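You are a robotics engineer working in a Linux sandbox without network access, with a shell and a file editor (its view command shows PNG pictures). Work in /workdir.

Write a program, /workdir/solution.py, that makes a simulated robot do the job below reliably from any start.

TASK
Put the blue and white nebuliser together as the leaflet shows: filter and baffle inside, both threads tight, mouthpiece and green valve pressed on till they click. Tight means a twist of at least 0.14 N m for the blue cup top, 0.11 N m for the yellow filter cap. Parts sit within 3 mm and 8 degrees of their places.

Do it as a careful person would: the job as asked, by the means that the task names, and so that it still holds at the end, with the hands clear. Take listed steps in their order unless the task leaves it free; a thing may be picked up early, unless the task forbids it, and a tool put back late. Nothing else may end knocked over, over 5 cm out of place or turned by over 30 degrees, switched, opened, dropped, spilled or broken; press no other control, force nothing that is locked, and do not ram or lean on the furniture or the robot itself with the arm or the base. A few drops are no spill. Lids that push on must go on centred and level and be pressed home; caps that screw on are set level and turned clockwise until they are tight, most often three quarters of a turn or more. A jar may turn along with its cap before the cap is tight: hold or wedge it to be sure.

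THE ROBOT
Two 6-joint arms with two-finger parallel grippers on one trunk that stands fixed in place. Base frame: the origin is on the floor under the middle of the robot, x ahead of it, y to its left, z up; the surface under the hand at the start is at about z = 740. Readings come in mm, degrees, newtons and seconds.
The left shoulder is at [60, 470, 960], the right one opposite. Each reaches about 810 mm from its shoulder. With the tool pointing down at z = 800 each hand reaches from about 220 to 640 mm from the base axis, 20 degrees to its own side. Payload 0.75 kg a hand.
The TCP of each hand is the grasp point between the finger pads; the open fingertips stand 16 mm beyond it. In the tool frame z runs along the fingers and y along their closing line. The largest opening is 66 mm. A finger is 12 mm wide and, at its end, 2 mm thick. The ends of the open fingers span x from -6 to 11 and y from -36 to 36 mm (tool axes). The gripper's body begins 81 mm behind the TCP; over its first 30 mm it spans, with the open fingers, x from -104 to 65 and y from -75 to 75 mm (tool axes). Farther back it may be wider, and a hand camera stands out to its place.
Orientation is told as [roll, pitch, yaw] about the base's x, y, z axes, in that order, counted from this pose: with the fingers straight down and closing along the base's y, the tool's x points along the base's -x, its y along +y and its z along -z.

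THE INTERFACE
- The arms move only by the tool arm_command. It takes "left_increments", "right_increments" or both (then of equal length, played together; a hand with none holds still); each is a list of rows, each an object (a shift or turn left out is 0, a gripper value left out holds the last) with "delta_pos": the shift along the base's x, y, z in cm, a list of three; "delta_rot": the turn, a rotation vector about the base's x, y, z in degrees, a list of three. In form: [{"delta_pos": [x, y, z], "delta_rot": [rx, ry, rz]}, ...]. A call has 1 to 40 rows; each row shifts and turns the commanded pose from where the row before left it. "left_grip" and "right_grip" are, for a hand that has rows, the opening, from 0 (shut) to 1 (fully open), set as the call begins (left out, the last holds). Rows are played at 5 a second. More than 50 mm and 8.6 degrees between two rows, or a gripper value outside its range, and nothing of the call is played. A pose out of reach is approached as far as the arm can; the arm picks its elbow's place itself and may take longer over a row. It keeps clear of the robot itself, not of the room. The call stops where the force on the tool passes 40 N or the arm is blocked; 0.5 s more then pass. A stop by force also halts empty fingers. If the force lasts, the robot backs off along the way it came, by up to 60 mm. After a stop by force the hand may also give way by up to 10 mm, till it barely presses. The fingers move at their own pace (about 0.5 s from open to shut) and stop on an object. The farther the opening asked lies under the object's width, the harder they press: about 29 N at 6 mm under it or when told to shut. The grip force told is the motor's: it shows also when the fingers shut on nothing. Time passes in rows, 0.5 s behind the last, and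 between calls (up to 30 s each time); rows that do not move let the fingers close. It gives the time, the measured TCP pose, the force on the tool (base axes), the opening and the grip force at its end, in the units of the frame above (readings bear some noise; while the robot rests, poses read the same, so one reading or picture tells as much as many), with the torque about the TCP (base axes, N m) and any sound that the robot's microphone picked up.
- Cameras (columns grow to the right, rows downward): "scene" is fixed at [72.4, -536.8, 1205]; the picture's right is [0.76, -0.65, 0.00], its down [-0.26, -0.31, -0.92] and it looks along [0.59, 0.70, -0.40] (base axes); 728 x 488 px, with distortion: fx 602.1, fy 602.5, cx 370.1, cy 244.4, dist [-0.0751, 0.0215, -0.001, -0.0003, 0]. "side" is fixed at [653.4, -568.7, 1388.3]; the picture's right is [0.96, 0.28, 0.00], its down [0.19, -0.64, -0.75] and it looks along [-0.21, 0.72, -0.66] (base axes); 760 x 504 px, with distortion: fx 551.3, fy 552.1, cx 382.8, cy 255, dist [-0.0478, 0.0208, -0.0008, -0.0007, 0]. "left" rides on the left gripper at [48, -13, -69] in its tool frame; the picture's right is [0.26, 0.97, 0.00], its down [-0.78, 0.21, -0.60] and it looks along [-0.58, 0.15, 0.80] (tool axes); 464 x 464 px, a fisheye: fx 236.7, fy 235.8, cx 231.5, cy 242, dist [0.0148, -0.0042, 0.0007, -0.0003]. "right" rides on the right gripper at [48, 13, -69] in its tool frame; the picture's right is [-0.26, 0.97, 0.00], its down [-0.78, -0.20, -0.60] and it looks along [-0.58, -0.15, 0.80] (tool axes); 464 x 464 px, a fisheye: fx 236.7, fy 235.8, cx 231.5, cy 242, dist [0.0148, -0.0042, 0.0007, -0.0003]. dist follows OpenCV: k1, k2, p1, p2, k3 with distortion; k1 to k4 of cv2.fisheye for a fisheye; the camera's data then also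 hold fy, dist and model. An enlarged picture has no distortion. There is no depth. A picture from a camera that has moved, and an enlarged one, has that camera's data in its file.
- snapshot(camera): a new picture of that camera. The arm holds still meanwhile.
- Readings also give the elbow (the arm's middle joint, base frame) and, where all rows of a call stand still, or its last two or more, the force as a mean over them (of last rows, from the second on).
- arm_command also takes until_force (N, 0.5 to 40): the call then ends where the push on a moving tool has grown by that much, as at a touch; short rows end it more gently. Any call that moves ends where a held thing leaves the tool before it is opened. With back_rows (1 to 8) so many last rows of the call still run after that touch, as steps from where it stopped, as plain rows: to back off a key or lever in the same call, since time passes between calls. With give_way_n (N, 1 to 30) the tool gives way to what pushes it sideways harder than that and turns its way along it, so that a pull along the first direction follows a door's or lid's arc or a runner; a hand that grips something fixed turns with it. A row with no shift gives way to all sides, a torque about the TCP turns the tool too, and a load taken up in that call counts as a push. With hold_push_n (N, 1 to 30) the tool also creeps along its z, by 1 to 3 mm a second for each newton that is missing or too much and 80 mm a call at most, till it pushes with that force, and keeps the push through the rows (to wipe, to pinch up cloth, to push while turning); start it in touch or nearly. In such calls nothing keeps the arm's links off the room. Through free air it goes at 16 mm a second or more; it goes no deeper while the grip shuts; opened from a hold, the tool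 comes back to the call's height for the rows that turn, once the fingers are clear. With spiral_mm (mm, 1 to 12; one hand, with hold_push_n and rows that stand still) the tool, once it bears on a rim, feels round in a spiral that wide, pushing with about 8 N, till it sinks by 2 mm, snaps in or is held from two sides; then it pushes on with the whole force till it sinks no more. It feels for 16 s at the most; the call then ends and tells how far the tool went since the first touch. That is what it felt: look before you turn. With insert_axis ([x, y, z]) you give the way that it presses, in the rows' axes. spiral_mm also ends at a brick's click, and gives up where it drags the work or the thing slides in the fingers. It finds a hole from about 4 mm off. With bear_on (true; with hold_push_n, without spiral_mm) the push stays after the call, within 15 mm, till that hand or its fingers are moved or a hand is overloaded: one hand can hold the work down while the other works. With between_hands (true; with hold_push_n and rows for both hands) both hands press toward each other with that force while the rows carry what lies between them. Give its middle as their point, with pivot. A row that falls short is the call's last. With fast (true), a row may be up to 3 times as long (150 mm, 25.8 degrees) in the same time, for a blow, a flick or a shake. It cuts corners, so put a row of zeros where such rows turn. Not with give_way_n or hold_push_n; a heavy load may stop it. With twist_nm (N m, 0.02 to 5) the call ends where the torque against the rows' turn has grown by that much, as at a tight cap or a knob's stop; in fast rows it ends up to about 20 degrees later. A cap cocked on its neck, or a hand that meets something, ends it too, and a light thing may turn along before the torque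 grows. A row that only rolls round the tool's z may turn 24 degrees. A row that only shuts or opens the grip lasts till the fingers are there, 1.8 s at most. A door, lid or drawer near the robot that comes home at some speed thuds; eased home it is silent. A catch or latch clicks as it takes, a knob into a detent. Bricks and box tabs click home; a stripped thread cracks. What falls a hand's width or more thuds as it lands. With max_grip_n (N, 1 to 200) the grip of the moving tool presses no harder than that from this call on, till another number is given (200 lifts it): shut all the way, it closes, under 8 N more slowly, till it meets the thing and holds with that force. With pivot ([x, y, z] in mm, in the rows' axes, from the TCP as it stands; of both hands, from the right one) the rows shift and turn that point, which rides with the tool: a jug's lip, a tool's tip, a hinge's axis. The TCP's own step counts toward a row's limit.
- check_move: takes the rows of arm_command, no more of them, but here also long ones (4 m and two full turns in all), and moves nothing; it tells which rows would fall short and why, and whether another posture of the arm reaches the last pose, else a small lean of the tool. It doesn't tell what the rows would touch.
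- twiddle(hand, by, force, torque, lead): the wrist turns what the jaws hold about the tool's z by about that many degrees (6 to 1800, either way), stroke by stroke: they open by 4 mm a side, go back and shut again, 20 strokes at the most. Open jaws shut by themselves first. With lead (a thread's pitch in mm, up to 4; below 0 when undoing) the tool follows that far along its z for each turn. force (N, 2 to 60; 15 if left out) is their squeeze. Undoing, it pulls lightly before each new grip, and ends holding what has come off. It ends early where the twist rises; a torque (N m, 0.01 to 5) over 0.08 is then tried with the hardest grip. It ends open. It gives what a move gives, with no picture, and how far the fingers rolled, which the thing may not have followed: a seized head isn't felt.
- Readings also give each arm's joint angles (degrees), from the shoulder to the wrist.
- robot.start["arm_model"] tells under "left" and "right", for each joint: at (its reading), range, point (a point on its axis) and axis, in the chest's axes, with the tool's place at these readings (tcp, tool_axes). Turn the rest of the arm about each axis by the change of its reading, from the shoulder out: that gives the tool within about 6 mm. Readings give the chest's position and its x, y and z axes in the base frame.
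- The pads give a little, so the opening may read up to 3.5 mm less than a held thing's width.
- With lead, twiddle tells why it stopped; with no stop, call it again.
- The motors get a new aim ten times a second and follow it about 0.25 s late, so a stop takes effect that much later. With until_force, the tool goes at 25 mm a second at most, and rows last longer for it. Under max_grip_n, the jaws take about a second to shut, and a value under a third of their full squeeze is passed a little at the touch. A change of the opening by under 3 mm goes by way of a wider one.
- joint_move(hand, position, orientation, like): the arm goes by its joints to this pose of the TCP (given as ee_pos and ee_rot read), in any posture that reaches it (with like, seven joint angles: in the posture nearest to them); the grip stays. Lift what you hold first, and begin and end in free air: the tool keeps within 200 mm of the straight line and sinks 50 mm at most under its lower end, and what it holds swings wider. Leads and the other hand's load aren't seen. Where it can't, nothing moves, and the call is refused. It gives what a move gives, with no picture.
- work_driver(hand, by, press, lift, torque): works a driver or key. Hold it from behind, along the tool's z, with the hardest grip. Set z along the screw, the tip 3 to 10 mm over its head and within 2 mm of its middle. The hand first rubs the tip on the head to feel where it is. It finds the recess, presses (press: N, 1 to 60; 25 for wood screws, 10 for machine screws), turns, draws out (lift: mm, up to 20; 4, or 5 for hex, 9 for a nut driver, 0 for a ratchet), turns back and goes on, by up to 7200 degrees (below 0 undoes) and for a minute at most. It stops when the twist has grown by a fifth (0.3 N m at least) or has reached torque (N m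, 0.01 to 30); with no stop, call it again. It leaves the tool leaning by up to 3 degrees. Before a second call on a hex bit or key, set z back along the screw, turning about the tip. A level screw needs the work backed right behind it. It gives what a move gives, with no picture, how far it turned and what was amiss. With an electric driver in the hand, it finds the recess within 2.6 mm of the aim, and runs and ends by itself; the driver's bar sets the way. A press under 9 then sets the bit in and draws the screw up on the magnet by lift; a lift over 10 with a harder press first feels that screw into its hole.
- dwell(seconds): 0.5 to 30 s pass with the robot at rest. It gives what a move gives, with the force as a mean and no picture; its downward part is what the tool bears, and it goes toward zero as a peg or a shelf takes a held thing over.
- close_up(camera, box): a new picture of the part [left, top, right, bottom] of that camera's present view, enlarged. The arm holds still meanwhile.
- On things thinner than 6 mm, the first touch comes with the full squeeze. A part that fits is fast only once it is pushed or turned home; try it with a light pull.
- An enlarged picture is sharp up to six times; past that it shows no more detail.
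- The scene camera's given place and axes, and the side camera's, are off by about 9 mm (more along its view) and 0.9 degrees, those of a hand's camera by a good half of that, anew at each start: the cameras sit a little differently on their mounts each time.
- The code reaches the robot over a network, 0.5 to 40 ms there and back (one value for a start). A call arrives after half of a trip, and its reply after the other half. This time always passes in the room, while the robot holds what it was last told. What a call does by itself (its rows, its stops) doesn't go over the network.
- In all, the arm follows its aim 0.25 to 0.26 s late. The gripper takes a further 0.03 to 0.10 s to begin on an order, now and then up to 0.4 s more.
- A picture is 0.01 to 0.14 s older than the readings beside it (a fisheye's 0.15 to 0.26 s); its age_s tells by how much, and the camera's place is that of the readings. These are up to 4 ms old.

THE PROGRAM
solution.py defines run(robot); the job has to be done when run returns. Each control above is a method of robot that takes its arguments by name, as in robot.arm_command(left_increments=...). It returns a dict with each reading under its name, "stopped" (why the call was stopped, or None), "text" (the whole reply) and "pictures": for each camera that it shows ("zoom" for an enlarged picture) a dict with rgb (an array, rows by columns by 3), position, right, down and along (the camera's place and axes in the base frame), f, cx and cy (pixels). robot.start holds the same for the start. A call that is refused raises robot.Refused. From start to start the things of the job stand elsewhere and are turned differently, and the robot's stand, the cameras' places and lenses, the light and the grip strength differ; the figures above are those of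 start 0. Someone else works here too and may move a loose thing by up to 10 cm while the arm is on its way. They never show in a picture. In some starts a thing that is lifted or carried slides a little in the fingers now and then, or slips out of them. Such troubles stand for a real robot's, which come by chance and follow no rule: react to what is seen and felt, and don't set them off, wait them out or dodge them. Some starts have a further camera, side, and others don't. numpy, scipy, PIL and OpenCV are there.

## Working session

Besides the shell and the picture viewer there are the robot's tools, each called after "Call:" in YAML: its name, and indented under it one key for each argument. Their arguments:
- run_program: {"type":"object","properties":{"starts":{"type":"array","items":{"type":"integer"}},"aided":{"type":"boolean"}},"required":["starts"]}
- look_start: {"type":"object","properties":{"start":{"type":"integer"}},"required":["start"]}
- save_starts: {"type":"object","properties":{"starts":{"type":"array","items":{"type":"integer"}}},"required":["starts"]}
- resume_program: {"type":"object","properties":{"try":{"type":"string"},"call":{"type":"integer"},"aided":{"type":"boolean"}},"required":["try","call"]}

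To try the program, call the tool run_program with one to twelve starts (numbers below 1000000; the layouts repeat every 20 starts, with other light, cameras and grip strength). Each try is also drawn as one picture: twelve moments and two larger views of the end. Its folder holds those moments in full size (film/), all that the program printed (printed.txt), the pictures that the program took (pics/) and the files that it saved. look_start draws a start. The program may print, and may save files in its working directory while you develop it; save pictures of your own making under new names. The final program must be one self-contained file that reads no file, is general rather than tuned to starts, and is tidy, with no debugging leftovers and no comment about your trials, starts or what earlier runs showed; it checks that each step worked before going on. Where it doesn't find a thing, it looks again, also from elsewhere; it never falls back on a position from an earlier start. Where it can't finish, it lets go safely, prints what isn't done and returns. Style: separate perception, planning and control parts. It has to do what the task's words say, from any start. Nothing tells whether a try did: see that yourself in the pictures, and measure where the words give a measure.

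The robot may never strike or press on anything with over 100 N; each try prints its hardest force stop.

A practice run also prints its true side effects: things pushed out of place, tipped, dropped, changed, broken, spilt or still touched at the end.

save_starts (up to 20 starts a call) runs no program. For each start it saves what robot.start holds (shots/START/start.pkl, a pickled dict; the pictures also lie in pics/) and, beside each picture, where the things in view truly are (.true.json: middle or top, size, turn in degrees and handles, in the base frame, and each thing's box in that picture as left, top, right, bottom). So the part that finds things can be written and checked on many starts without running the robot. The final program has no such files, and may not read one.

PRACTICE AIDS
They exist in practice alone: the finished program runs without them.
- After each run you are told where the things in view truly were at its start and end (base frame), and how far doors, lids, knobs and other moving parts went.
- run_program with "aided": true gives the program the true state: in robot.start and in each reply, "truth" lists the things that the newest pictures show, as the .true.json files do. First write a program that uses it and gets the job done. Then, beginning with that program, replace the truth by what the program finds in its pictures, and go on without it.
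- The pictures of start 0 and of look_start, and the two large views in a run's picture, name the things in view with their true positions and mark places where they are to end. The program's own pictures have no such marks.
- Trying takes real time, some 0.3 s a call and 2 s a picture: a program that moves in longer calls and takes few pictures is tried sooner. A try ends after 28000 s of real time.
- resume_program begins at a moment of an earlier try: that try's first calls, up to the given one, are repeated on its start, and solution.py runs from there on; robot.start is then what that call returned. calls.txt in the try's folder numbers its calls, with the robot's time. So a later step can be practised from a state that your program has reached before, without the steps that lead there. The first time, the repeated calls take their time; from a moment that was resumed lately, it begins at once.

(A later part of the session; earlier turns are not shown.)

```bash
cd /workdir; cat src/c_vision.py src/d_world.py
```

```text
# ======================================================================================================
# Perception: outlines in pictures
# ======================================================================================================

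class View:
    """A fisheye picture from a hand camera."""

    def __init__(self, picture):
        self.rgb = picture['rgb']
        self.height, self.width = self.rgb.shape[:2]
        self.focal = np.array([picture['f'], picture['fy']])
        self.centre = np.array([picture['cx'], picture['cy']])
        self.distortion = picture['dist']
        self.per_degree = np.radians(picture['f'])
        red, green, blue = cv2.split(np.log(cv2.GaussianBlur(self.rgb.astype(np.float32), (0, 0), 0.7) + 12))
        self.tone = cv2.merge([(red + green + blue) / 3, red - blue, green - (red + blue) / 2])
        rows, columns = np.mgrid[:self.height, :self.width]
        self.free = np.zeros((self.height, self.width), bool)
        self.free[3:-3, 3:-3] = (np.hypot(columns - self.centre[0], rows - self.centre[1])
                                 < 1.05 * self.focal[0])[3:-3, 3:-3]

    def project(self, points):
        radius = np.hypot(points[..., 0], points[..., 1]) + 1e-9
        angle = np.arctan2(radius, points[..., 2])
        square, (k1, k2, k3, k4) = angle * angle, self.distortion
        scale = angle * (1 + square * (k1 + square * (k2 + square * (k3 + square * k4)))) / radius
        return points[..., :2] * scale[..., None] * self.focal + self.centre

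    def sample(self, pixels):
        return cv2.remap(self.tone, pixels.astype(np.float32), None, cv2.INTER_LINEAR,
                         borderMode=cv2.BORDER_REPLICATE)

    def within(self, pixels, mask):
        whole = np.clip(np.round(pixels), 0, (self.width - 1, self.height - 1)).astype(int)
        return mask[whole[..., 1], whole[..., 0]]

    def cover(self, shape, pose, margin=2):
        """The pixels that a shape at this pose in the camera's frame hides."""
        mask = np.zeros((self.height, self.width), np.uint8)
        for hull in shape.hulls:
            points = carry(pose, hull)
            points = points[points[:, 2] > 3]
            if len(points) > 2:
                cv2.fillConvexPoly(mask, cv2.convexHull(np.round(self.project(points)).astype(np.int32)), 1)
        return cv2.dilate(mask, cv2.getStructuringElement(cv2.MORPH_ELLIPSE, (2 * margin + 1,) * 2)) > 0


class Outline:
    """The edges of one shape, matched against the edges in one view."""

    def __init__(self, view, shape, mask, farthest=30):
        self.view, self.shape, self.mask, self.farthest = view, shape, mask, farthest
        self.shown = self.score = 0.0

    def lay(self, pose):
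        """Lays the shape into the picture, at a pose in the camera's frame."""
        edges = self.shape.edges(inverse(pose)[:3, 3])
        pixels = self.view.project(carry(pose, edges[:, POINT]))
        whole = edges[:, LENGTH].sum()
        shown = self.view.within(pixels, self.mask)
        self.edges, self.pixels = edges[shown], pixels[shown]
        self.shown = self.edges[:, LENGTH].sum() / (whole + 1e-9)
        points = self.edges[:, POINT]
        slope = np.stack([self.view.project(carry(pose, points + step)) - self.pixels
                          for step in 0.01 * np.eye(3)], -1) / 0.01
        along = np.einsum('nij,nj->ni', slope, self.edges[:, TANGENT])
        across = unit(along[:, ::-1] * (1, -1))
        outward = np.einsum('ni,nij,nj->n', across, slope, self.edges[:, NORMAL])
        self.across = across * np.where(outward < 0, -1, 1)[:, None]
        self.length = self.edges[:, LENGTH] * np.linalg.norm(along, axis=1)
        pull = np.einsum('ni,nij->nj', self.across, slope)
        self.jacobian = np.c_[pull, np.radians(np.cross(points, pull))]

    def search(self, reach):
        """Finds the likeliest edges of the picture, up to reach pixels across each edge point."""
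        self.found = self.strength = np.zeros((len(self.edges), 1))
        if not len(self.edges):
            return
        steps = np.arange(-np.ceil(reach) - 4, np.ceil(reach) + 5)
        line = self.pixels[:, None] + self.across[:, None] * steps[:, None]
        aside = 1.5 * (self.across[:, ::-1] * (-1, 1))[:, None]
        left, middle, right = (self.view.sample(line + k * aside) for k in (-1, 0, 1))
        tone = (left + middle + right) / 3
        change = tone[:, :-2] - tone[:, 2:]
        size, keys = np.linalg.norm(change * (1, 1, 1.5), axis=2), self.edges[:, KEY]
        size = np.where(keys.any(1)[:, None], np.minimum(size, 2 * (change * keys[:, None]).sum(2)), size)
        before, here, after = size[:, :-2], size[:, 1:-1], size[:, 2:]
        peak = (here > before) & (here >= after) & self.view.within(line[:, 2:-2], self.mask)
        slant = np.linalg.norm((left - right)[:, 2:-2], axis=2)
        strength = peak * np.maximum(here - 0.8 * slant - 0.012, 0)
        place = steps[2:-2] + np.clip(0.5 * (before - after) / np.minimum(before - 2 * here + after, -1e-6), -0.5, 0.5)
        best = np.argsort(-strength, axis=1)[:, :5]
        strength, self.found = np.take_along_axis(strength, best, 1), np.take_along_axis(place, best, 1)
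        self.strength = strength / (strength + 0.06)

    def match(self, pose, blur):
        """The normal equations that draw the pose onto the found edges within about blur pixels."""
        moved = (self.across * (self.view.project(carry(pose, self.edges[:, POINT])) - self.pixels)).sum(1)
        miss = self.found - moved[:, None]
        likely = self.strength ** 2 * np.exp(-0.5 * (miss / blur) ** 2)
        total = likely.sum(1)
        self.trust = total / (total + 0.04)
        self.score = self.trust @ self.length / (self.length.sum() + 1e-9)
        weighted = self.jacobian.T * self.trust * self.length / (25 * blur ** 2)
        return weighted @ self.jacobian, weighted @ ((likely * miss).sum(1) / (total + 1e-12))


def align(outlines, place, mean, covariance):
    """Updates a Gaussian estimate so that the outlines, at the poses place(estimate), meet the picture."""
    estimate, posterior = mean.copy(), covariance
    poses = place(mean)
    links = np.zeros((len(outlines), 6, len(mean)))
    for k in np.flatnonzero(np.diag(covariance)):
        for link, pose, other in zip(links, poses, place(mean + 0.01 * (np.arange(len(mean)) == k))):
            if not np.array_equal(pose, other):
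                link[:, k] = gap(np.eye(4), inverse(pose) @ other) / 0.01
    reaches = []
    for outline, link, pose in zip(outlines, links, poses):
        outline.lay(pose)
        doubt = ((outline.jacobian @ link @ covariance @ link.T) * outline.jacobian).sum(1)
        reaches.append(np.clip(2.5 * np.sqrt(doubt.max(initial=0)), 3, outline.farthest))
    stages = 2 + int(np.log(max(reaches, default=3) / 2) / np.log(2.2))
    for stage in range(stages):
        narrowed = [min(reach, 2 * 2.2 ** (stages - 1 - stage)) for reach in reaches]
        for outline, pose, reach in zip(outlines, place(estimate), narrowed):
            outline.lay(pose)
            outline.search(reach)
        for share in (0.5, 0.42, 0.35, 0.3, 0.25, 0.2):
            information, pull = np.zeros_like(covariance), np.zeros_like(mean)
            for outline, link, pose, reach in zip(outlines, links, place(estimate), narrowed):
                matrix, vector = outline.match(pose, max(share * reach, 0.6))
                information += link.T @ matrix @ link
                pull += link.T @ vector
            posterior = np.linalg.solve(np.eye(len(mean)) + covariance @ information, covariance)
            estimate += 1.3 * (mean + posterior @ (pull + information @ (estimate - mean)) - estimate)
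    for outline, pose in zip(outlines, place(estimate)):
        outline.match(pose, 0.8)
    return estimate, (posterior + posterior.T) / 2


def edge_contrast(view, mask, edges, to_camera, offsets):
    """For each offset of the edges, how much of them shows the contrast that they should have."""
    edges = edges[edges[:, KEY].any(1)]
    edges = edges[::len(edges) // 60 + 1]
    if not len(edges):
        return np.zeros(len(offsets))
    points = offsets[:, None] + edges[:, POINT]
    inner, outer = (view.project(carry(to_camera, points + way * edges[:, NORMAL])) for way in (-2.2, 2.2))
    change = ((view.sample(inner) - view.sample(outer)) * edges[:, KEY]).sum(2)
    weight = (view.within(inner, mask) & view.within(outer, mask)) * edges[:, LENGTH]
    return (weight * change / (abs(change) + 0.15)).sum(1) / (weight.sum(1) + 0.3 * edges[:, LENGTH].sum())


def scan(view, mask, camera, shape, centre, radius, count=3):
    """The likeliest places of a round, upright shape, level with centre and within radius of it."""
    cell, grid = 48.0, np.arange(-22.5, 24, 3)
    offsets = np.array([(x, y, 0) for x in grid for y in grid])
    spread = cell * np.arange(-np.round(radius / cell), np.round(radius / cell) + 1)
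    places, scores = [np.zeros((0, 3))], [np.zeros(0)]
    for middle in (centre + (x, y, 0) for x in spread for y in spread if np.hypot(x, y) < radius + cell / 2):
        seen_at = carry(inverse(camera), middle)
        if seen_at[2] > 0.4 * np.linalg.norm(seen_at):
            places.append(middle + offsets)
            scores.append(edge_contrast(view, mask, shape.edges(camera[:3, 3] - middle), inverse(camera), places[-1]))
    places, scores, best = np.concatenate(places), np.concatenate(scores), []
    while len(best) < count and scores.max(initial=0) > max(0.08, 0.5 * best[0][0] if best else 0):
        best.append((scores.max(), places[scores.argmax()]))
        scores = scores * (np.linalg.norm(places - best[-1][1], axis=1) > 15)
    return [place for _, place in best]


def sweep(view, mask, camera, shape, pivot, anchor):
    """The likeliest upright pose of a shape whose point anchor lies at pivot."""
    def merit(pose):
        outline = Outline(view, shape, mask)
        outline.lay(inverse(camera) @ pose)
        outline.search(5)
        outline.match(inverse(camera) @ pose, 3)
        return outline.score * np.sqrt(outline.shown)

    return max((upright(pivot, yaw) @ frame(origin=-anchor) for yaw in range(0, 360, 8)), key=merit)


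def finger_poses(opening):
    return [(FINGERS[side], shift(y=side * opening / 2)) for side in (1, -1)]


def fit_mount(views, told):
    """Where a camera really sits on its hand, from (view, opening) pairs that show the fingers."""
    fingers = [(view, *finger) for view, opening in views for finger in finger_poses(opening)]
    outlines = [Outline(view, shape, view.free) for view, shape, _ in fingers]
    change, _ = align(outlines, lambda x: [inverse(told @ nudge(x)) @ pose for *_, pose in fingers],
                      np.zeros(6), np.diag(np.square([4, 4, 6, 0.4, 0.4, 0.4])))
    return told @ nudge(change), min(outline.score for outline in outlines)


# ======================================================================================================
# Perception: where the hands and the things are
# ======================================================================================================

# Standard deviations. An arm: six joint offsets, a shift of its base, and what is left at one posture.
ARM_DOUBT = (1.0, 0.7, 0.7, 2.5, 2.5, 2.5, 3, 3, 3, 0, 0, 0, 0, 0, 0)
ARM_DRIFT = (0.02, 0.02, 0.02, 0.05, 0.05, 0.05, 0.15, 0.15, 0.15, 0.5, 0.5, 0.5, 0.15, 0.15, 0.15)
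THING_DRIFT = (0.3, 0.3, 0, 0, 0, 0.15)
GOOD_SCORE = {'compressor': 0.6, 'cup': 0.3, 'mouthpiece': 0.4, 'filter': 0.45}


class World:
    """One Gaussian estimate of the errors of both arms and the poses of all things.

    A thing stands on its own (parent None), is mounted on another thing, or is held by an arm.
    """

    def __init__(self, sides):
        self.slots, size = {}, 0
        for name in (*sides, *SHAPES):
            self.slots[name] = slice(size, size + (len(ARM_DOUBT) if name in sides else 6))
            size = self.slots[name].stop
        self.mean, self.covariance = np.zeros(size), np.zeros((size, size))
        self.parent, self.base = {}, {}
        for side in sides:
            self.loosen(side, ARM_DOUBT)

    def loosen(self, name, doubt):
        self.covariance[self.slots[name], self.slots[name]] += np.diag(np.square(doubt))

    def clear(self, slots):
        self.mean[slots] = self.covariance[slots] = self.covariance[:, slots] = 0

    def put(self, name, pose, doubt, parent=None):
        self.parent[name] = parent
        self.base[name] = inverse(self.pose(parent)) @ pose
        self.clear(self.slots[name])
        self.loosen(name, doubt)

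    def stand(self, name, pose):
        """Notes that a thing stands upright somewhere about pose, on the table or in a tray."""
        floor, doubt = (TABLE, 0) if name == 'compressor' else (TABLE + TRAY_FLOOR, 1.5)
        self.put(name, upright((*pose[:2, 3], floor), yaw_of(pose)), (40, 40, doubt, 0, 0, 15))

    def forget(self, name):
        self.parent.pop(name, None)
        self.clear(self.slots[name])

    def hand(self, arm, joints, estimate=None):
        """The true pose of the tool at these joint readings."""
        error = (self.mean if estimate is None else estimate)[self.slots[arm.side]]
        return shift(*error[6:9]) @ arm.chain.pose(joints + error[:6]) @ nudge(error[9:])

    def joints(self, arm, pose, near):
        """The joint readings at which the tool truly has this pose."""
        error = self.mean[self.slots[arm.side]]
        return arm.chain.solve(shift(*-error[6:9]) @ pose @ inverse(nudge(error[9:])), near + error[:6]) - error[:6]

    def pose(self, thing, estimate=None):
        if thing is None:
            return np.eye(4)
        if isinstance(thing, Arm):
            return self.hand(thing, thing.joints, estimate)
        change = (self.mean if estimate is None else estimate)[self.slots[thing]]
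        return self.pose(self.parent[thing], estimate) @ self.base[thing] @ nudge(change)

    def root(self, name):
        while isinstance(self.parent[name], str):
            name = self.parent[name]
        return name

    def family(self, name):
        return [other for other in self.parent if self.root(other) == name]


class Sight:
    """What one picture from a hand camera tells about the world."""

    def __init__(self, world, arm, view):
        self.world, self.arm, self.view = world, arm, view
        self.free = view.free.copy()
        for shape, pose in finger_poses(arm.opening):
            self.free &= ~view.cover(shape, inverse(arm.mount) @ pose, 3)
        self.outlines = {}
        slots = world.slots[arm.side]
        world.clear(slice(slots.stop - 6, slots.stop))
        world.loosen(arm.side, ARM_DRIFT)
        for name, parent in world.parent.items():
            if parent is None:
                world.loosen(name, THING_DRIFT)

    def camera(self, estimate=None):
        return self.world.pose(self.arm, estimate) @ self.arm.mount

    def unhidden(self, name):
        """The pixels in which a thing can show: those that no finger and no thing in front of it covers."""
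        world, mask, camera = self.world, self.free.copy(), self.camera()

        def rank(thing):
            root = world.root(thing)
            level = world.pose(thing)[2, 3] if root != thing else 0
            return world.parent[root] is self.arm, -np.linalg.norm(gap(camera, world.pose(root))[:2]), level

        for other in world.parent:
            if other != name and rank(other) > rank(name) and other not in HIDDEN_BY.get(name, ()):
                mask &= ~self.view.cover(SHAPES[other], inverse(camera) @ world.pose(other))
        return mask

    def trial(self, names, farthest=30):
        """Fits these things without taking the result over."""
        world = self.world
        outlines = {name: Outline(self.view, SHAPES[name], self.unhidden(name), farthest) for name in names}

        def place(estimate):
            to_camera = inverse(self.camera(estimate))
            return [to_camera @ world.pose(name, estimate) for name in names]

        return outlines, *align(list(outlines.values()), place, world.mean, world.covariance)

    @staticmethod
    def good(name, outline):
        return outline.shown > 0.15 and outline.score > GOOD_SCORE.get(name, 0.55)

    def fit(self, names, farthest=30):
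        """Takes over the fit of those things that show where they are expected; returns their names."""
        names = [name for name in names if name in self.world.parent]
        while names:
            outlines, mean, covariance = self.trial(names, farthest)
            self.outlines.update(outlines)
            kept = [name for name in names if self.good(name, outlines[name])]
            if kept == names:
                self.world.mean, self.world.covariance = mean, covariance
                break
            names = kept
        return names

    def seek(self, name, centre, radius):
        """Looks for a loose thing anywhere within radius of centre; tells whether it is there."""
        world, camera = self.world, self.camera()
        before = world.mean.copy(), world.covariance.copy(), dict(world.parent), dict(world.base)
        anchor = SOCKET_AT if name == 'compressor' else np.zeros(3)
        shape, floor = ROUND[name], TABLE if name == 'compressor' else TABLE + TRAY_FLOOR
        if name == 'compressor' and world.parent.get('cap') == name:
            shape, anchor = ROUND['cap'], (inverse(world.pose(name)) @ world.pose('cap'))[:3, 3]
        best, best_merit = None, 0
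        for place in scan(self.view, self.free, camera, shape, np.r_[centre[:2], floor + anchor[2]], radius):
            pose = upright(place)
            if SHAPES[name] is not ROUND[name]:
                pose = sweep(self.view, self.free, camera, SHAPES[name], place, anchor)
            world.stand(name, pose)
            outline = self.trial([name], 8)[0][name]
            merit = outline.score * np.sqrt(outline.shown)
            if self.good(name, outline) and outline.shown > 0.4 and merit > best_merit:
                best, best_merit = pose, merit
        world.mean, world.covariance, world.parent, world.base = before
        if best is None:
            return False
        world.stand(name, best)
        return bool(self.fit([name], 8))


HIDDEN_BY = {}
```

```bash
cd /workdir; cat src/e_control.py src/f_plan.py src/g_job.py; cat dev/harness.py; cat solution.py
```

```text
# ======================================================================================================
# Control
# ======================================================================================================

MOVING_JOINTS = [0, 1, 3, 4, 5, 6]
PLAY = np.array([0.18, 0.9, 0.7, 0.27, 0.35, 0.27])     # how far each joint trails its aim through friction
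STIFFNESS = np.array([4.0, 4.7, 4.0, 1.7, 1.7, 1.7])    # N m a degree
FULL_OPENING = 66.0


class Chain:
    """The kinematics of one arm."""

    def __init__(self, model, chest):
        self.zero = np.array(model['at'])[MOVING_JOINTS]
        self.limits = np.array(model['range'])[MOVING_JOINTS]
        self.points = carry(chest, model['point'])[MOVING_JOINTS]
        self.axes = unit(np.array(model['axis'])[MOVING_JOINTS] @ chest[:3, :3].T)
        self.tool = chest @ frame_of_axes(model['tool_axes'], model['tcp'])

    def links(self, joints):
        links = [np.eye(4)]
        for point, axis, angle in zip(self.points, self.axes, joints - self.zero):
            rotation = turn(axis * angle)
            links.append(links[-1] @ frame(rotation, point - rotation @ point))
        return links

    def pose(self, joints):
        return self.links(joints)[-1] @ self.tool

    def jacobian(self, joints, point):
        """How a point that rides with the tool shifts and turns for a degree of each joint."""
        links = self.links(joints)
        axes = np.array([link[:3, :3] @ axis for link, axis in zip(links, self.axes)])
        points = np.array([carry(link, on_axis) for link, on_axis in zip(links, self.points)])
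        return np.vstack([np.radians(np.cross(axes, point - points).T), axes.T])

    def solve(self, goal, near):
        joints = np.array(near, float)
        for _ in range(40):
            pose = self.pose(joints)
            jacobian = self.jacobian(joints, pose[:3, 3])
            step = np.linalg.solve(jacobian.T @ jacobian + 1e-4 * np.eye(6), jacobian.T @ gap(pose, goal))
            joints += step * min(1, 12 / (abs(step).max() + 1e-9))
            if abs(step).max() < 1e-3:
                break
        inside = (joints > self.limits[:, 0] + 1) & (joints < self.limits[:, 1] - 1)
        if abs(gap(self.pose(joints), goal)).max() > 0.2 or not inside.all():
            raise Trouble('a pose is out of reach')
        return joints


class Arm:
    """Moves one hand to true poses, making up for the friction of its joints."""

    def __init__(self, robot, side, world):
        self.robot, self.side, self.world = robot, side, world
        self.sign = 1 if side == 'left' else -1
        start = robot.start
        self.chain = Chain(start['arm_model'][side], frame_of_axes(start['chest axes'], start['chest position']))
        self.note(start)
        self.aim = self.joints.copy()
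        picture = start['pictures'][side]
        camera = frame_of_axes([picture[axis] for axis in ('right', 'down', 'along')], picture['position'])
        self.mount = inverse(self.chain.pose(self.joints)) @ camera

    def note(self, reply):
        side = self.side
        rotation = Rotation.from_euler('xyz', reply[side + '_ee_rot'], degrees=True).as_matrix() @ TOOL_DOWN
        self.joints = self.chain.solve(frame(rotation, reply[side + '_ee_pos']),
                                       np.array(reply[side + '_joint angles'])[MOVING_JOINTS])
        self.opening = reply[side + '_gripper_width']
        self.force = np.array(reply[side + '_wrist_force'])
        self.torque = np.array(reply[side + '_torque'])
        self.reply = reply

    @property
    def pose(self):
        return self.world.pose(self)

    def send(self, aims, rests=0, **options):
        """Plays rows that lead the motors through these joint aims."""
        rows, pose = [], self.chain.pose(self.aim)
        for aim in aims:
            step = gap(pose, self.chain.pose(aim))
            count = int(max(np.linalg.norm(step[:3]) / 48, np.linalg.norm(step[3:]) / 8.4)) + 1
            rows += count * [{'delta_pos': (step[:3] / 10 / count).tolist(), 'delta_rot': (step[3:] / count).tolist()}]
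            pose, self.aim = self.chain.pose(aim), aim
        rows += rests * [{}]
        for first in range(0, len(rows), 40):
            self.note(self.robot.arm_command(**{self.side + '_increments': rows[first:first + 40]}, **options))
            if self.reply['stopped']:
                self.aim = self.joints.copy()
                raise Trouble(f'the {self.side} hand was stopped: {self.reply["stopped"]}')

    def follow(self, path, push=None, rests=0, **options):
        """Goes through these joint readings. With push, the hand is in touch and presses down that hard."""
        start = previous = self.joints
        lead = np.clip(self.aim - start, -PLAY, PLAY)
        aims = []
        for joints in path:
            lead = np.where(abs(joints - previous) > 0.015, np.sign(joints - previous) * PLAY, lead)
            if not aims and push is None:
                aims.append(start + lead)
            aims.append(joints + lead + self.strain(joints, push))
            previous = joints
        self.send(aims, rests, **options)
        if push is None:
            slid = (self.joints - start) * np.sign(lead) > 0.3
            self.aim = self.joints + np.where(slid, lead, np.clip(self.aim - self.joints, -PLAY, PLAY))

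    def strain(self, joints, push):
        """How far the joints' aims have to lie ahead for the tool to push straight down."""
        if not push:
            return np.zeros(6)
        sinking = -self.chain.jacobian(joints, self.chain.pose(joints)[:3, 3])[2]
        return np.degrees(sinking) / 1000 * push / STIFFNESS

    def line(self, goal, pace):
        """Joint readings along a straight way to goal, slowing toward the end."""
        start = self.pose
        step = gap(start, goal)
        length = max(np.linalg.norm(step[:3]), np.linalg.norm(step[3:]) * pace / 6.5)
        strides = [min(2.0, pace)]
        while sum(strides) < length:
            strides.append(min(2.2 * strides[-1], pace))
        path = [self.joints]
        for share in np.cumsum(strides[::-1]) / sum(strides):
            path.append(self.world.joints(self, between(start, goal, share), path[-1]))
        return path[1:]

    def move(self, goal, pace=30.0, opening=None, **options):
        if opening is not None:
            options[self.side + '_grip'] = min(opening / FULL_OPENING, 1.0)
        self.follow(self.line(goal, pace), **options)

    def rise(self, height, pace=12.0, **options):
        self.move(shift(z=height) @ self.pose, pace, **options)

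    def wrist_change(self, point, place):
        """The turn of the wrist, which has the least friction, that brings a point of the tool over place."""
        here, change = carry(self.pose, point), np.zeros(6)
        change[3:5] = np.linalg.solve(self.chain.jacobian(self.joints, here)[:2, 3:5], (place - here)[:2])
        return change * (abs(change) > 0.05)

    def trim(self, point, place, tolerance=0.3):
        for _ in range(4):
            if np.linalg.norm((place - carry(self.pose, point))[:2]) < tolerance:
                break
            self.follow([self.joints + self.wrist_change(point, place)])

    def sink(self, depth, over=None, push=None, **options):
        """Goes straight down, keeping a point over a place if over names them; tells how far it got."""
        height = self.pose[2, 3]
        change = self.wrist_change(*over) if over else 0
        self.follow([joints + change for joints in self.line(shift(z=-depth) @ self.pose, 4.0)], push, **options)
        return height - self.pose[2, 3]

    def relax(self):
        """Takes all push off whatever the hand touches."""
        self.send([self.joints])

    def grip(self, opening, **options):
        self.send([], 1, **{self.side + '_grip': min(opening / FULL_OPENING, 1.0)}, **options)

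    def view(self):
        self.send([], 1)
        return View(self.robot.snapshot(camera=self.side)['pictures'][self.side])


# ======================================================================================================
# Planning
# ======================================================================================================

TIP = 15.5            # how far the fingertips stand beyond the TCP
PAD_MIDDLE = 2.0      # where along the tool's x a round part lies best between the pads
HAND_LENGTH = 200.0   # from the wrist to the TCP
EASY_REACH = 555.0    # from the shoulder to the wrist
STATION = upright((350, 0, TABLE), -90)   # where both hands reach the compressor with their fingers straight down


def tool_at(place, yaw=0.0, lean=0.0, point=(0, 0, 0)):
    """The tool with its point at place: fingers down, turned by yaw, and leaning away along its heading."""
    return frame(turn(yaw * UP) @ turn((0, -lean, 0)) @ TOOL_DOWN, place) @ frame(origin=-np.array(point, float))


def heading(arm, place):
    way = place - arm.chain.points[1]
    return np.degrees(np.arctan2(way[1], way[0]))


def reaching(arm, place, point, yaw=None, spare=0.0):
    """The most upright pose in which the arm easily brings a point of its tool to place."""
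    for lean in range(0, 70, 2):
        pose = tool_at(place, heading(arm, place) if yaw is None else yaw, lean, point)
        if np.linalg.norm(carry(pose, (0, 0, -HAND_LENGTH)) + spare * UP - arm.chain.points[1]) < EASY_REACH:
            return pose
    raise Trouble(f'the {arm.side} hand cannot reach {np.round(place)}')


def parked(arm):
    return tool_at((270, 290 * arm.sign, 960))


# ======================================================================================================
# The job
# ======================================================================================================

GRIPS = {'filter': (13, 16), 'cap': (7, 32), 'cup': (35, 41), 'baffle': (38, 10), 'top': (4, 45),
         'mouthpiece': (14, 26), 'valve': (3.5, 22)}
HELD = (1.2, 0.4, 0.8, 0.6, 1.2, 1.0)


class Job:
    def __init__(self, robot):
        self.world = World(('left', 'right'))
        self.left, self.right = (Arm(robot, side, self.world) for side in ('left', 'right'))

    def look(self, arm, *wanted, radius=120):
        """Takes a picture and updates the world; seeks the wanted things if they are not where they were."""
        world = self.world
        sight = Sight(world, arm, arm.view())
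        seen = sight.fit(list(world.parent))
        for name in wanted:
            if name not in seen:
                known = name in world.parent
                centre = world.pose(name)[:3, 3] if known else carry(sight.camera(), (0, 0, 270))
                if sight.seek(name, centre, radius if known else 260):
                    seen.append(name)
        return seen

    def calibrate(self, arm):
        arm.move(parked(arm), opening=30)
        views = [(arm.view(), arm.opening)]
        arm.grip(FULL_OPENING)
        views.append((arm.view(), arm.opening))
        arm.mount, score = fit_mount(views, arm.mount)

    def fetch_compressor(self):
        arm, world = self.right, self.world
        arm.move(tool_at((390, -70, 920)))
        self.look(arm, 'compressor')
        point = (PAD_MIDDLE + 2, 0, TIP)
        for height in (70, 30):
            socket = carry(world.pose('compressor'), SOCKET_AT + (DECK + 4.5) * UP)
            grasp = reaching(arm, socket, point)
            arm.move(shift(z=height) @ grasp, opening=50)
            self.look(arm, 'compressor')
        socket = carry(world.pose('compressor'), SOCKET_AT + (DECK + 4.5) * UP)
        arm.move(reaching(arm, socket, point), 8)
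        arm.grip(0)
        hold, start = inverse(arm.pose) @ world.pose('compressor'), arm.pose
        for place in ((400, socket[1]), (335, -35)):
            arm.move(shift(*(place - socket[:2])) @ start, 12, push=0)
        arm.relax()
        arm.grip(45)
        world.stand('compressor', arm.pose @ hold)
        arm.rise(40)
        arm.move(tool_at((320, -50, 890)), opening=66)
        self.look(arm, 'compressor')

    def pick(self, arm, name, yaw=0.0):
        world = self.world
        level, width = GRIPS[name]
        point = (PAD_MIDDLE, 0, TIP)
        tall = max(z for _, z, _ in PROFILES[name][1])
        for clearance in (50, 10):
            arm.move(tool_at(carry(world.pose(name), (tall + clearance) * UP), yaw, 0, point), opening=min(width + 24, 66))
            self.look(arm, name)
        place = carry(world.pose(name), level * UP)
        arm.move(tool_at(place + 8 * UP, yaw, 0, point), 6)
        arm.sink(carry(arm.pose, point)[2] - place[2] - 3, (point, place))
        arm.sink(carry(arm.pose, point)[2] - place[2], (point, place))
        arm.trim(point, place)
        log('before grip', carry(inverse(world.pose(name)), carry(arm.pose, point)))
        hold = inverse(arm.pose) @ world.pose(name)
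        arm.grip(0)
        hold[1, 3] = 0
        world.put(name, arm.pose @ hold, HELD, arm)
        arm.rise(20, 5)
        self.look(arm)

    def hover(self, arm, name, seat, clear):
        world = self.world
        yaw = yaw_of(arm.pose)
        arm.move(shift(z=TABLE + clear + 25 - world.pose(name)[2, 3]) @ arm.pose)
        for gap_ in (25, 14, 5):
            foot = (inverse(arm.pose) @ world.pose(name))[:3, 3]
            place = carry(world.pose('compressor'), seat + (clear + gap_) * UP)
            arm.move(tool_at(place, yaw, 0, foot), 30 if gap_ == 25 else 5)
            self.look(arm, 'compressor')
        foot = (inverse(arm.pose) @ world.pose(name))[:3, 3]
        place = carry(world.pose('compressor'), seat + clear * UP)
        arm.trim(foot, place)
        return foot, place

    def where(self, arm, name, tag=''):
        rel = inverse(self.world.pose('compressor')) @ self.world.pose(name)
        t = arm.robot.truth.get(name)
        log('      ', tag, name, rel[:3, 3], 'tilt', np.degrees(rel[:2, 2]), t and (t['centre'], t['foot_top_z'], t['yaw'], t.get('tilt')))


def run(robot):
    Job(robot).run()
"""dev wrapper: logs calls, saves overlays, checkpoints"""
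import sys,os,pickle,time,builtins,traceback,json
import numpy as np, cv2
import neb
from neb import *
np.set_printoptions(suppress=True,precision=1,linewidth=220)
NAMES={'nebuliser compressor':'compressor','white air filter':'filter','medicine cup':'cup','orange baffle':'baffle','yellow filter cap':'cap','blue cup top':'top','white mouthpiece':'mouthpiece','green valve cap':'valve'}
def log(*a):
    with open('log.txt','a') as f: builtins.print(*a,file=f)
neb.log=log
class Rob:
    def __init__(s,r): s.r=r; s.start=r.start; s.Refused=r.Refused; s.n=0; s.L=[('start',{},r.start)]; s.truth={}; s.t=0
    def __getattr__(s,n):
        def f(**k):
            r=getattr(s.r,n)(**k); s.n+=1; s.L.append((n,k,r))
            for t in r.get('truth') or []:
                if t['name'] in NAMES: s.truth[NAMES[t['name']]]=t
            if 'left_ee_pos' in r:
                s.t=r['t']; h=k.get('hand') or ('left' if 'left_increments' in k else 'right')
                extra=[l[:200] for l in r['text'].split('\n') if l and not any(l.startswith(p) for p in ('t:','left_','right_','chest','left joints','right joints','truth'))]
                opts={a:(round(b,2) if isinstance(b,float) else b) for a,b in k.items() if 'increments' not in a}
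                log('  #%d %.1f %s %s'%(s.n,r['t'],h[0],n if n!='arm_command' else len(k[h+'_increments'])),r[h+'_ee_pos'],r[h+'_ee_rot'],'F',r[h+'_wrist_force'],'T',r[h+'_torque'],'w',r[h+'_gripper_width'],r[h+'_grip_force'],opts or '',extra or '')
            return r
        return f
def tpose(n,t):
    p=upright((*t['centre'][:2],t['foot_top_z'][0]),t['yaw'])
    return p@shift(y=17) if n=='mouthpiece' else p
def overlay(sight,up=2):
    v=sight.view; im=cv2.resize(v.rgb,None,fx=up,fy=up,interpolation=cv2.INTER_CUBIC); cam=inverse(sight.camera())
    for n,o in sight.outlines.items():
        if n not in sight.world.parent or not len(o.edges): continue
        uv=(v.project(carry(cam@sight.world.pose(n),o.edges[:,POINT]))+.5)*up-.5
        for p,c,k in zip(uv,o.trust,o.edges[:,KEY]):
            cv2.circle(im,(int(p[0]*8),int(p[1]*8)),7,((0,255,0) if k.any() else (0,255,255)) if c>.4 else (255,0,0),-1,cv2.LINE_AA,3)
    return im
LAST=[None]
_init=Sight.__init__
def init(s,*a,**k): _init(s,*a,**k); LAST[0]=s
Sight.__init__=init
_look=Job.look
def look(s,arm,*w,**k):
    t0=time.process_time(); seen=_look(s,arm,*w,**k); S=LAST[0]; R=arm.robot; W=s.world
    os.makedirs('ov',exist_ok=True); cv2.imwrite('ov/%03d.jpg'%R.n,overlay(S)[...,::-1],[cv2.IMWRITE_JPEG_QUALITY,92])
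    log('LOOK #%d %s %s %.1fs'%(R.n,arm.side,w,time.process_time()-t0),'err',W.mean[W.slots[arm.side]])
    for n,o in S.outlines.items():
        if o.shown<.1 or n not in W.parent: continue
        p=W.pose(n); t=R.truth.get(n); par=W.parent[n]
        rel=inverse(W.pose(par))@p
        log('     %s%-10s sh %.2f sc %.2f'%('+' if n in seen else '-',n,o.shown,o.score),p[:3,3],'yaw %.1f'%yaw_of(p),
            ('in %s %s tilt %s'%(getattr(par,'side',par),rel[:3,3],np.degrees(rel[:2,2])) if par is not None else ''),
            ('TRUE %s yaw %s tilt %s'%(tpose(n,t)[:3,3],t['yaw'],t.get('tilt')) if t else ''))
    return seen
Job.look=look
def save(job,tag):
    R=job.left.robot; job.left.robot=job.right.robot=None
    pickle.dump((R.n,job),open('ck_%s.pkl'%tag,'wb')); job.left.robot=job.right.robot=R; log('CHECKPOINT',tag,R.n)
neb.save=save
def launch(robot,body=None,ck=None):
    R=Rob(robot)
    try:
        if ck:
            R.n,job=pickle.load(open(ck,'rb')); job.left.robot=job.right.robot=R
        else: job=Job(R)
        body(job) if body else job.run()
    except Exception: log(traceback.format_exc()); print(traceback.format_exc()[-600:])
    finally: pickle.dump(R.L,open('log.pkl','wb'))
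import sys; sys.path.insert(0,'/workdir/dev')
from harness import *
def body(j):
    for arm in (j.left,j.right): j.calibrate(arm)
    j.fetch_compressor(); arm=j.right; W=j.world
    arm.move(tool_at((470,-190,890))); j.look(arm,'filter','cap'); save(j,'dragged')
    j.pick(arm,'filter')
    foot,place=j.hover(arm,'filter',SOCKET_AT,73); j.where(arm,'filter'); save(j,'filter_hover')
    arm.sink(3,(foot,place)); j.where(arm,'filter')
    for i in range(12):
        d=arm.sink(2,push=0); j.where(arm,'filter','%.1f'%d)
        if d<.5: break
    for f in (3,6):
        d=arm.sink(1,push=f); j.where(arm,'filter','%.1f'%d)
    j.look(arm); arm.relax(); arm.grip(30); W.put('filter',W.pose('compressor')@shift(50,8,62),(.5,.5,3,1,1,0),'compressor'); arm.rise(30); j.look(arm); save(j,'filter')
    arm.move(tool_at((470,-190,880))); j.pick(arm,'cap')
    foot,place=j.hover(arm,'cap',SOCKET_AT,86); j.where(arm,'cap')
    arm.sink(7,(foot,place)); j.where(arm,'cap'); arm.sink(7,(foot,place)); j.where(arm,'cap'); save(j,'cap_hover')
    for i in range(12):
        d=arm.sink(2,push=0); j.where(arm,'cap','%.1f'%d)
        if d<.5: break
    for f in (3,6):
        d=arm.sink(1,push=f); j.where(arm,'cap','%.1f'%d)
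    j.look(arm); save(j,'cap_on')
def run(robot): launch(robot,body)
```

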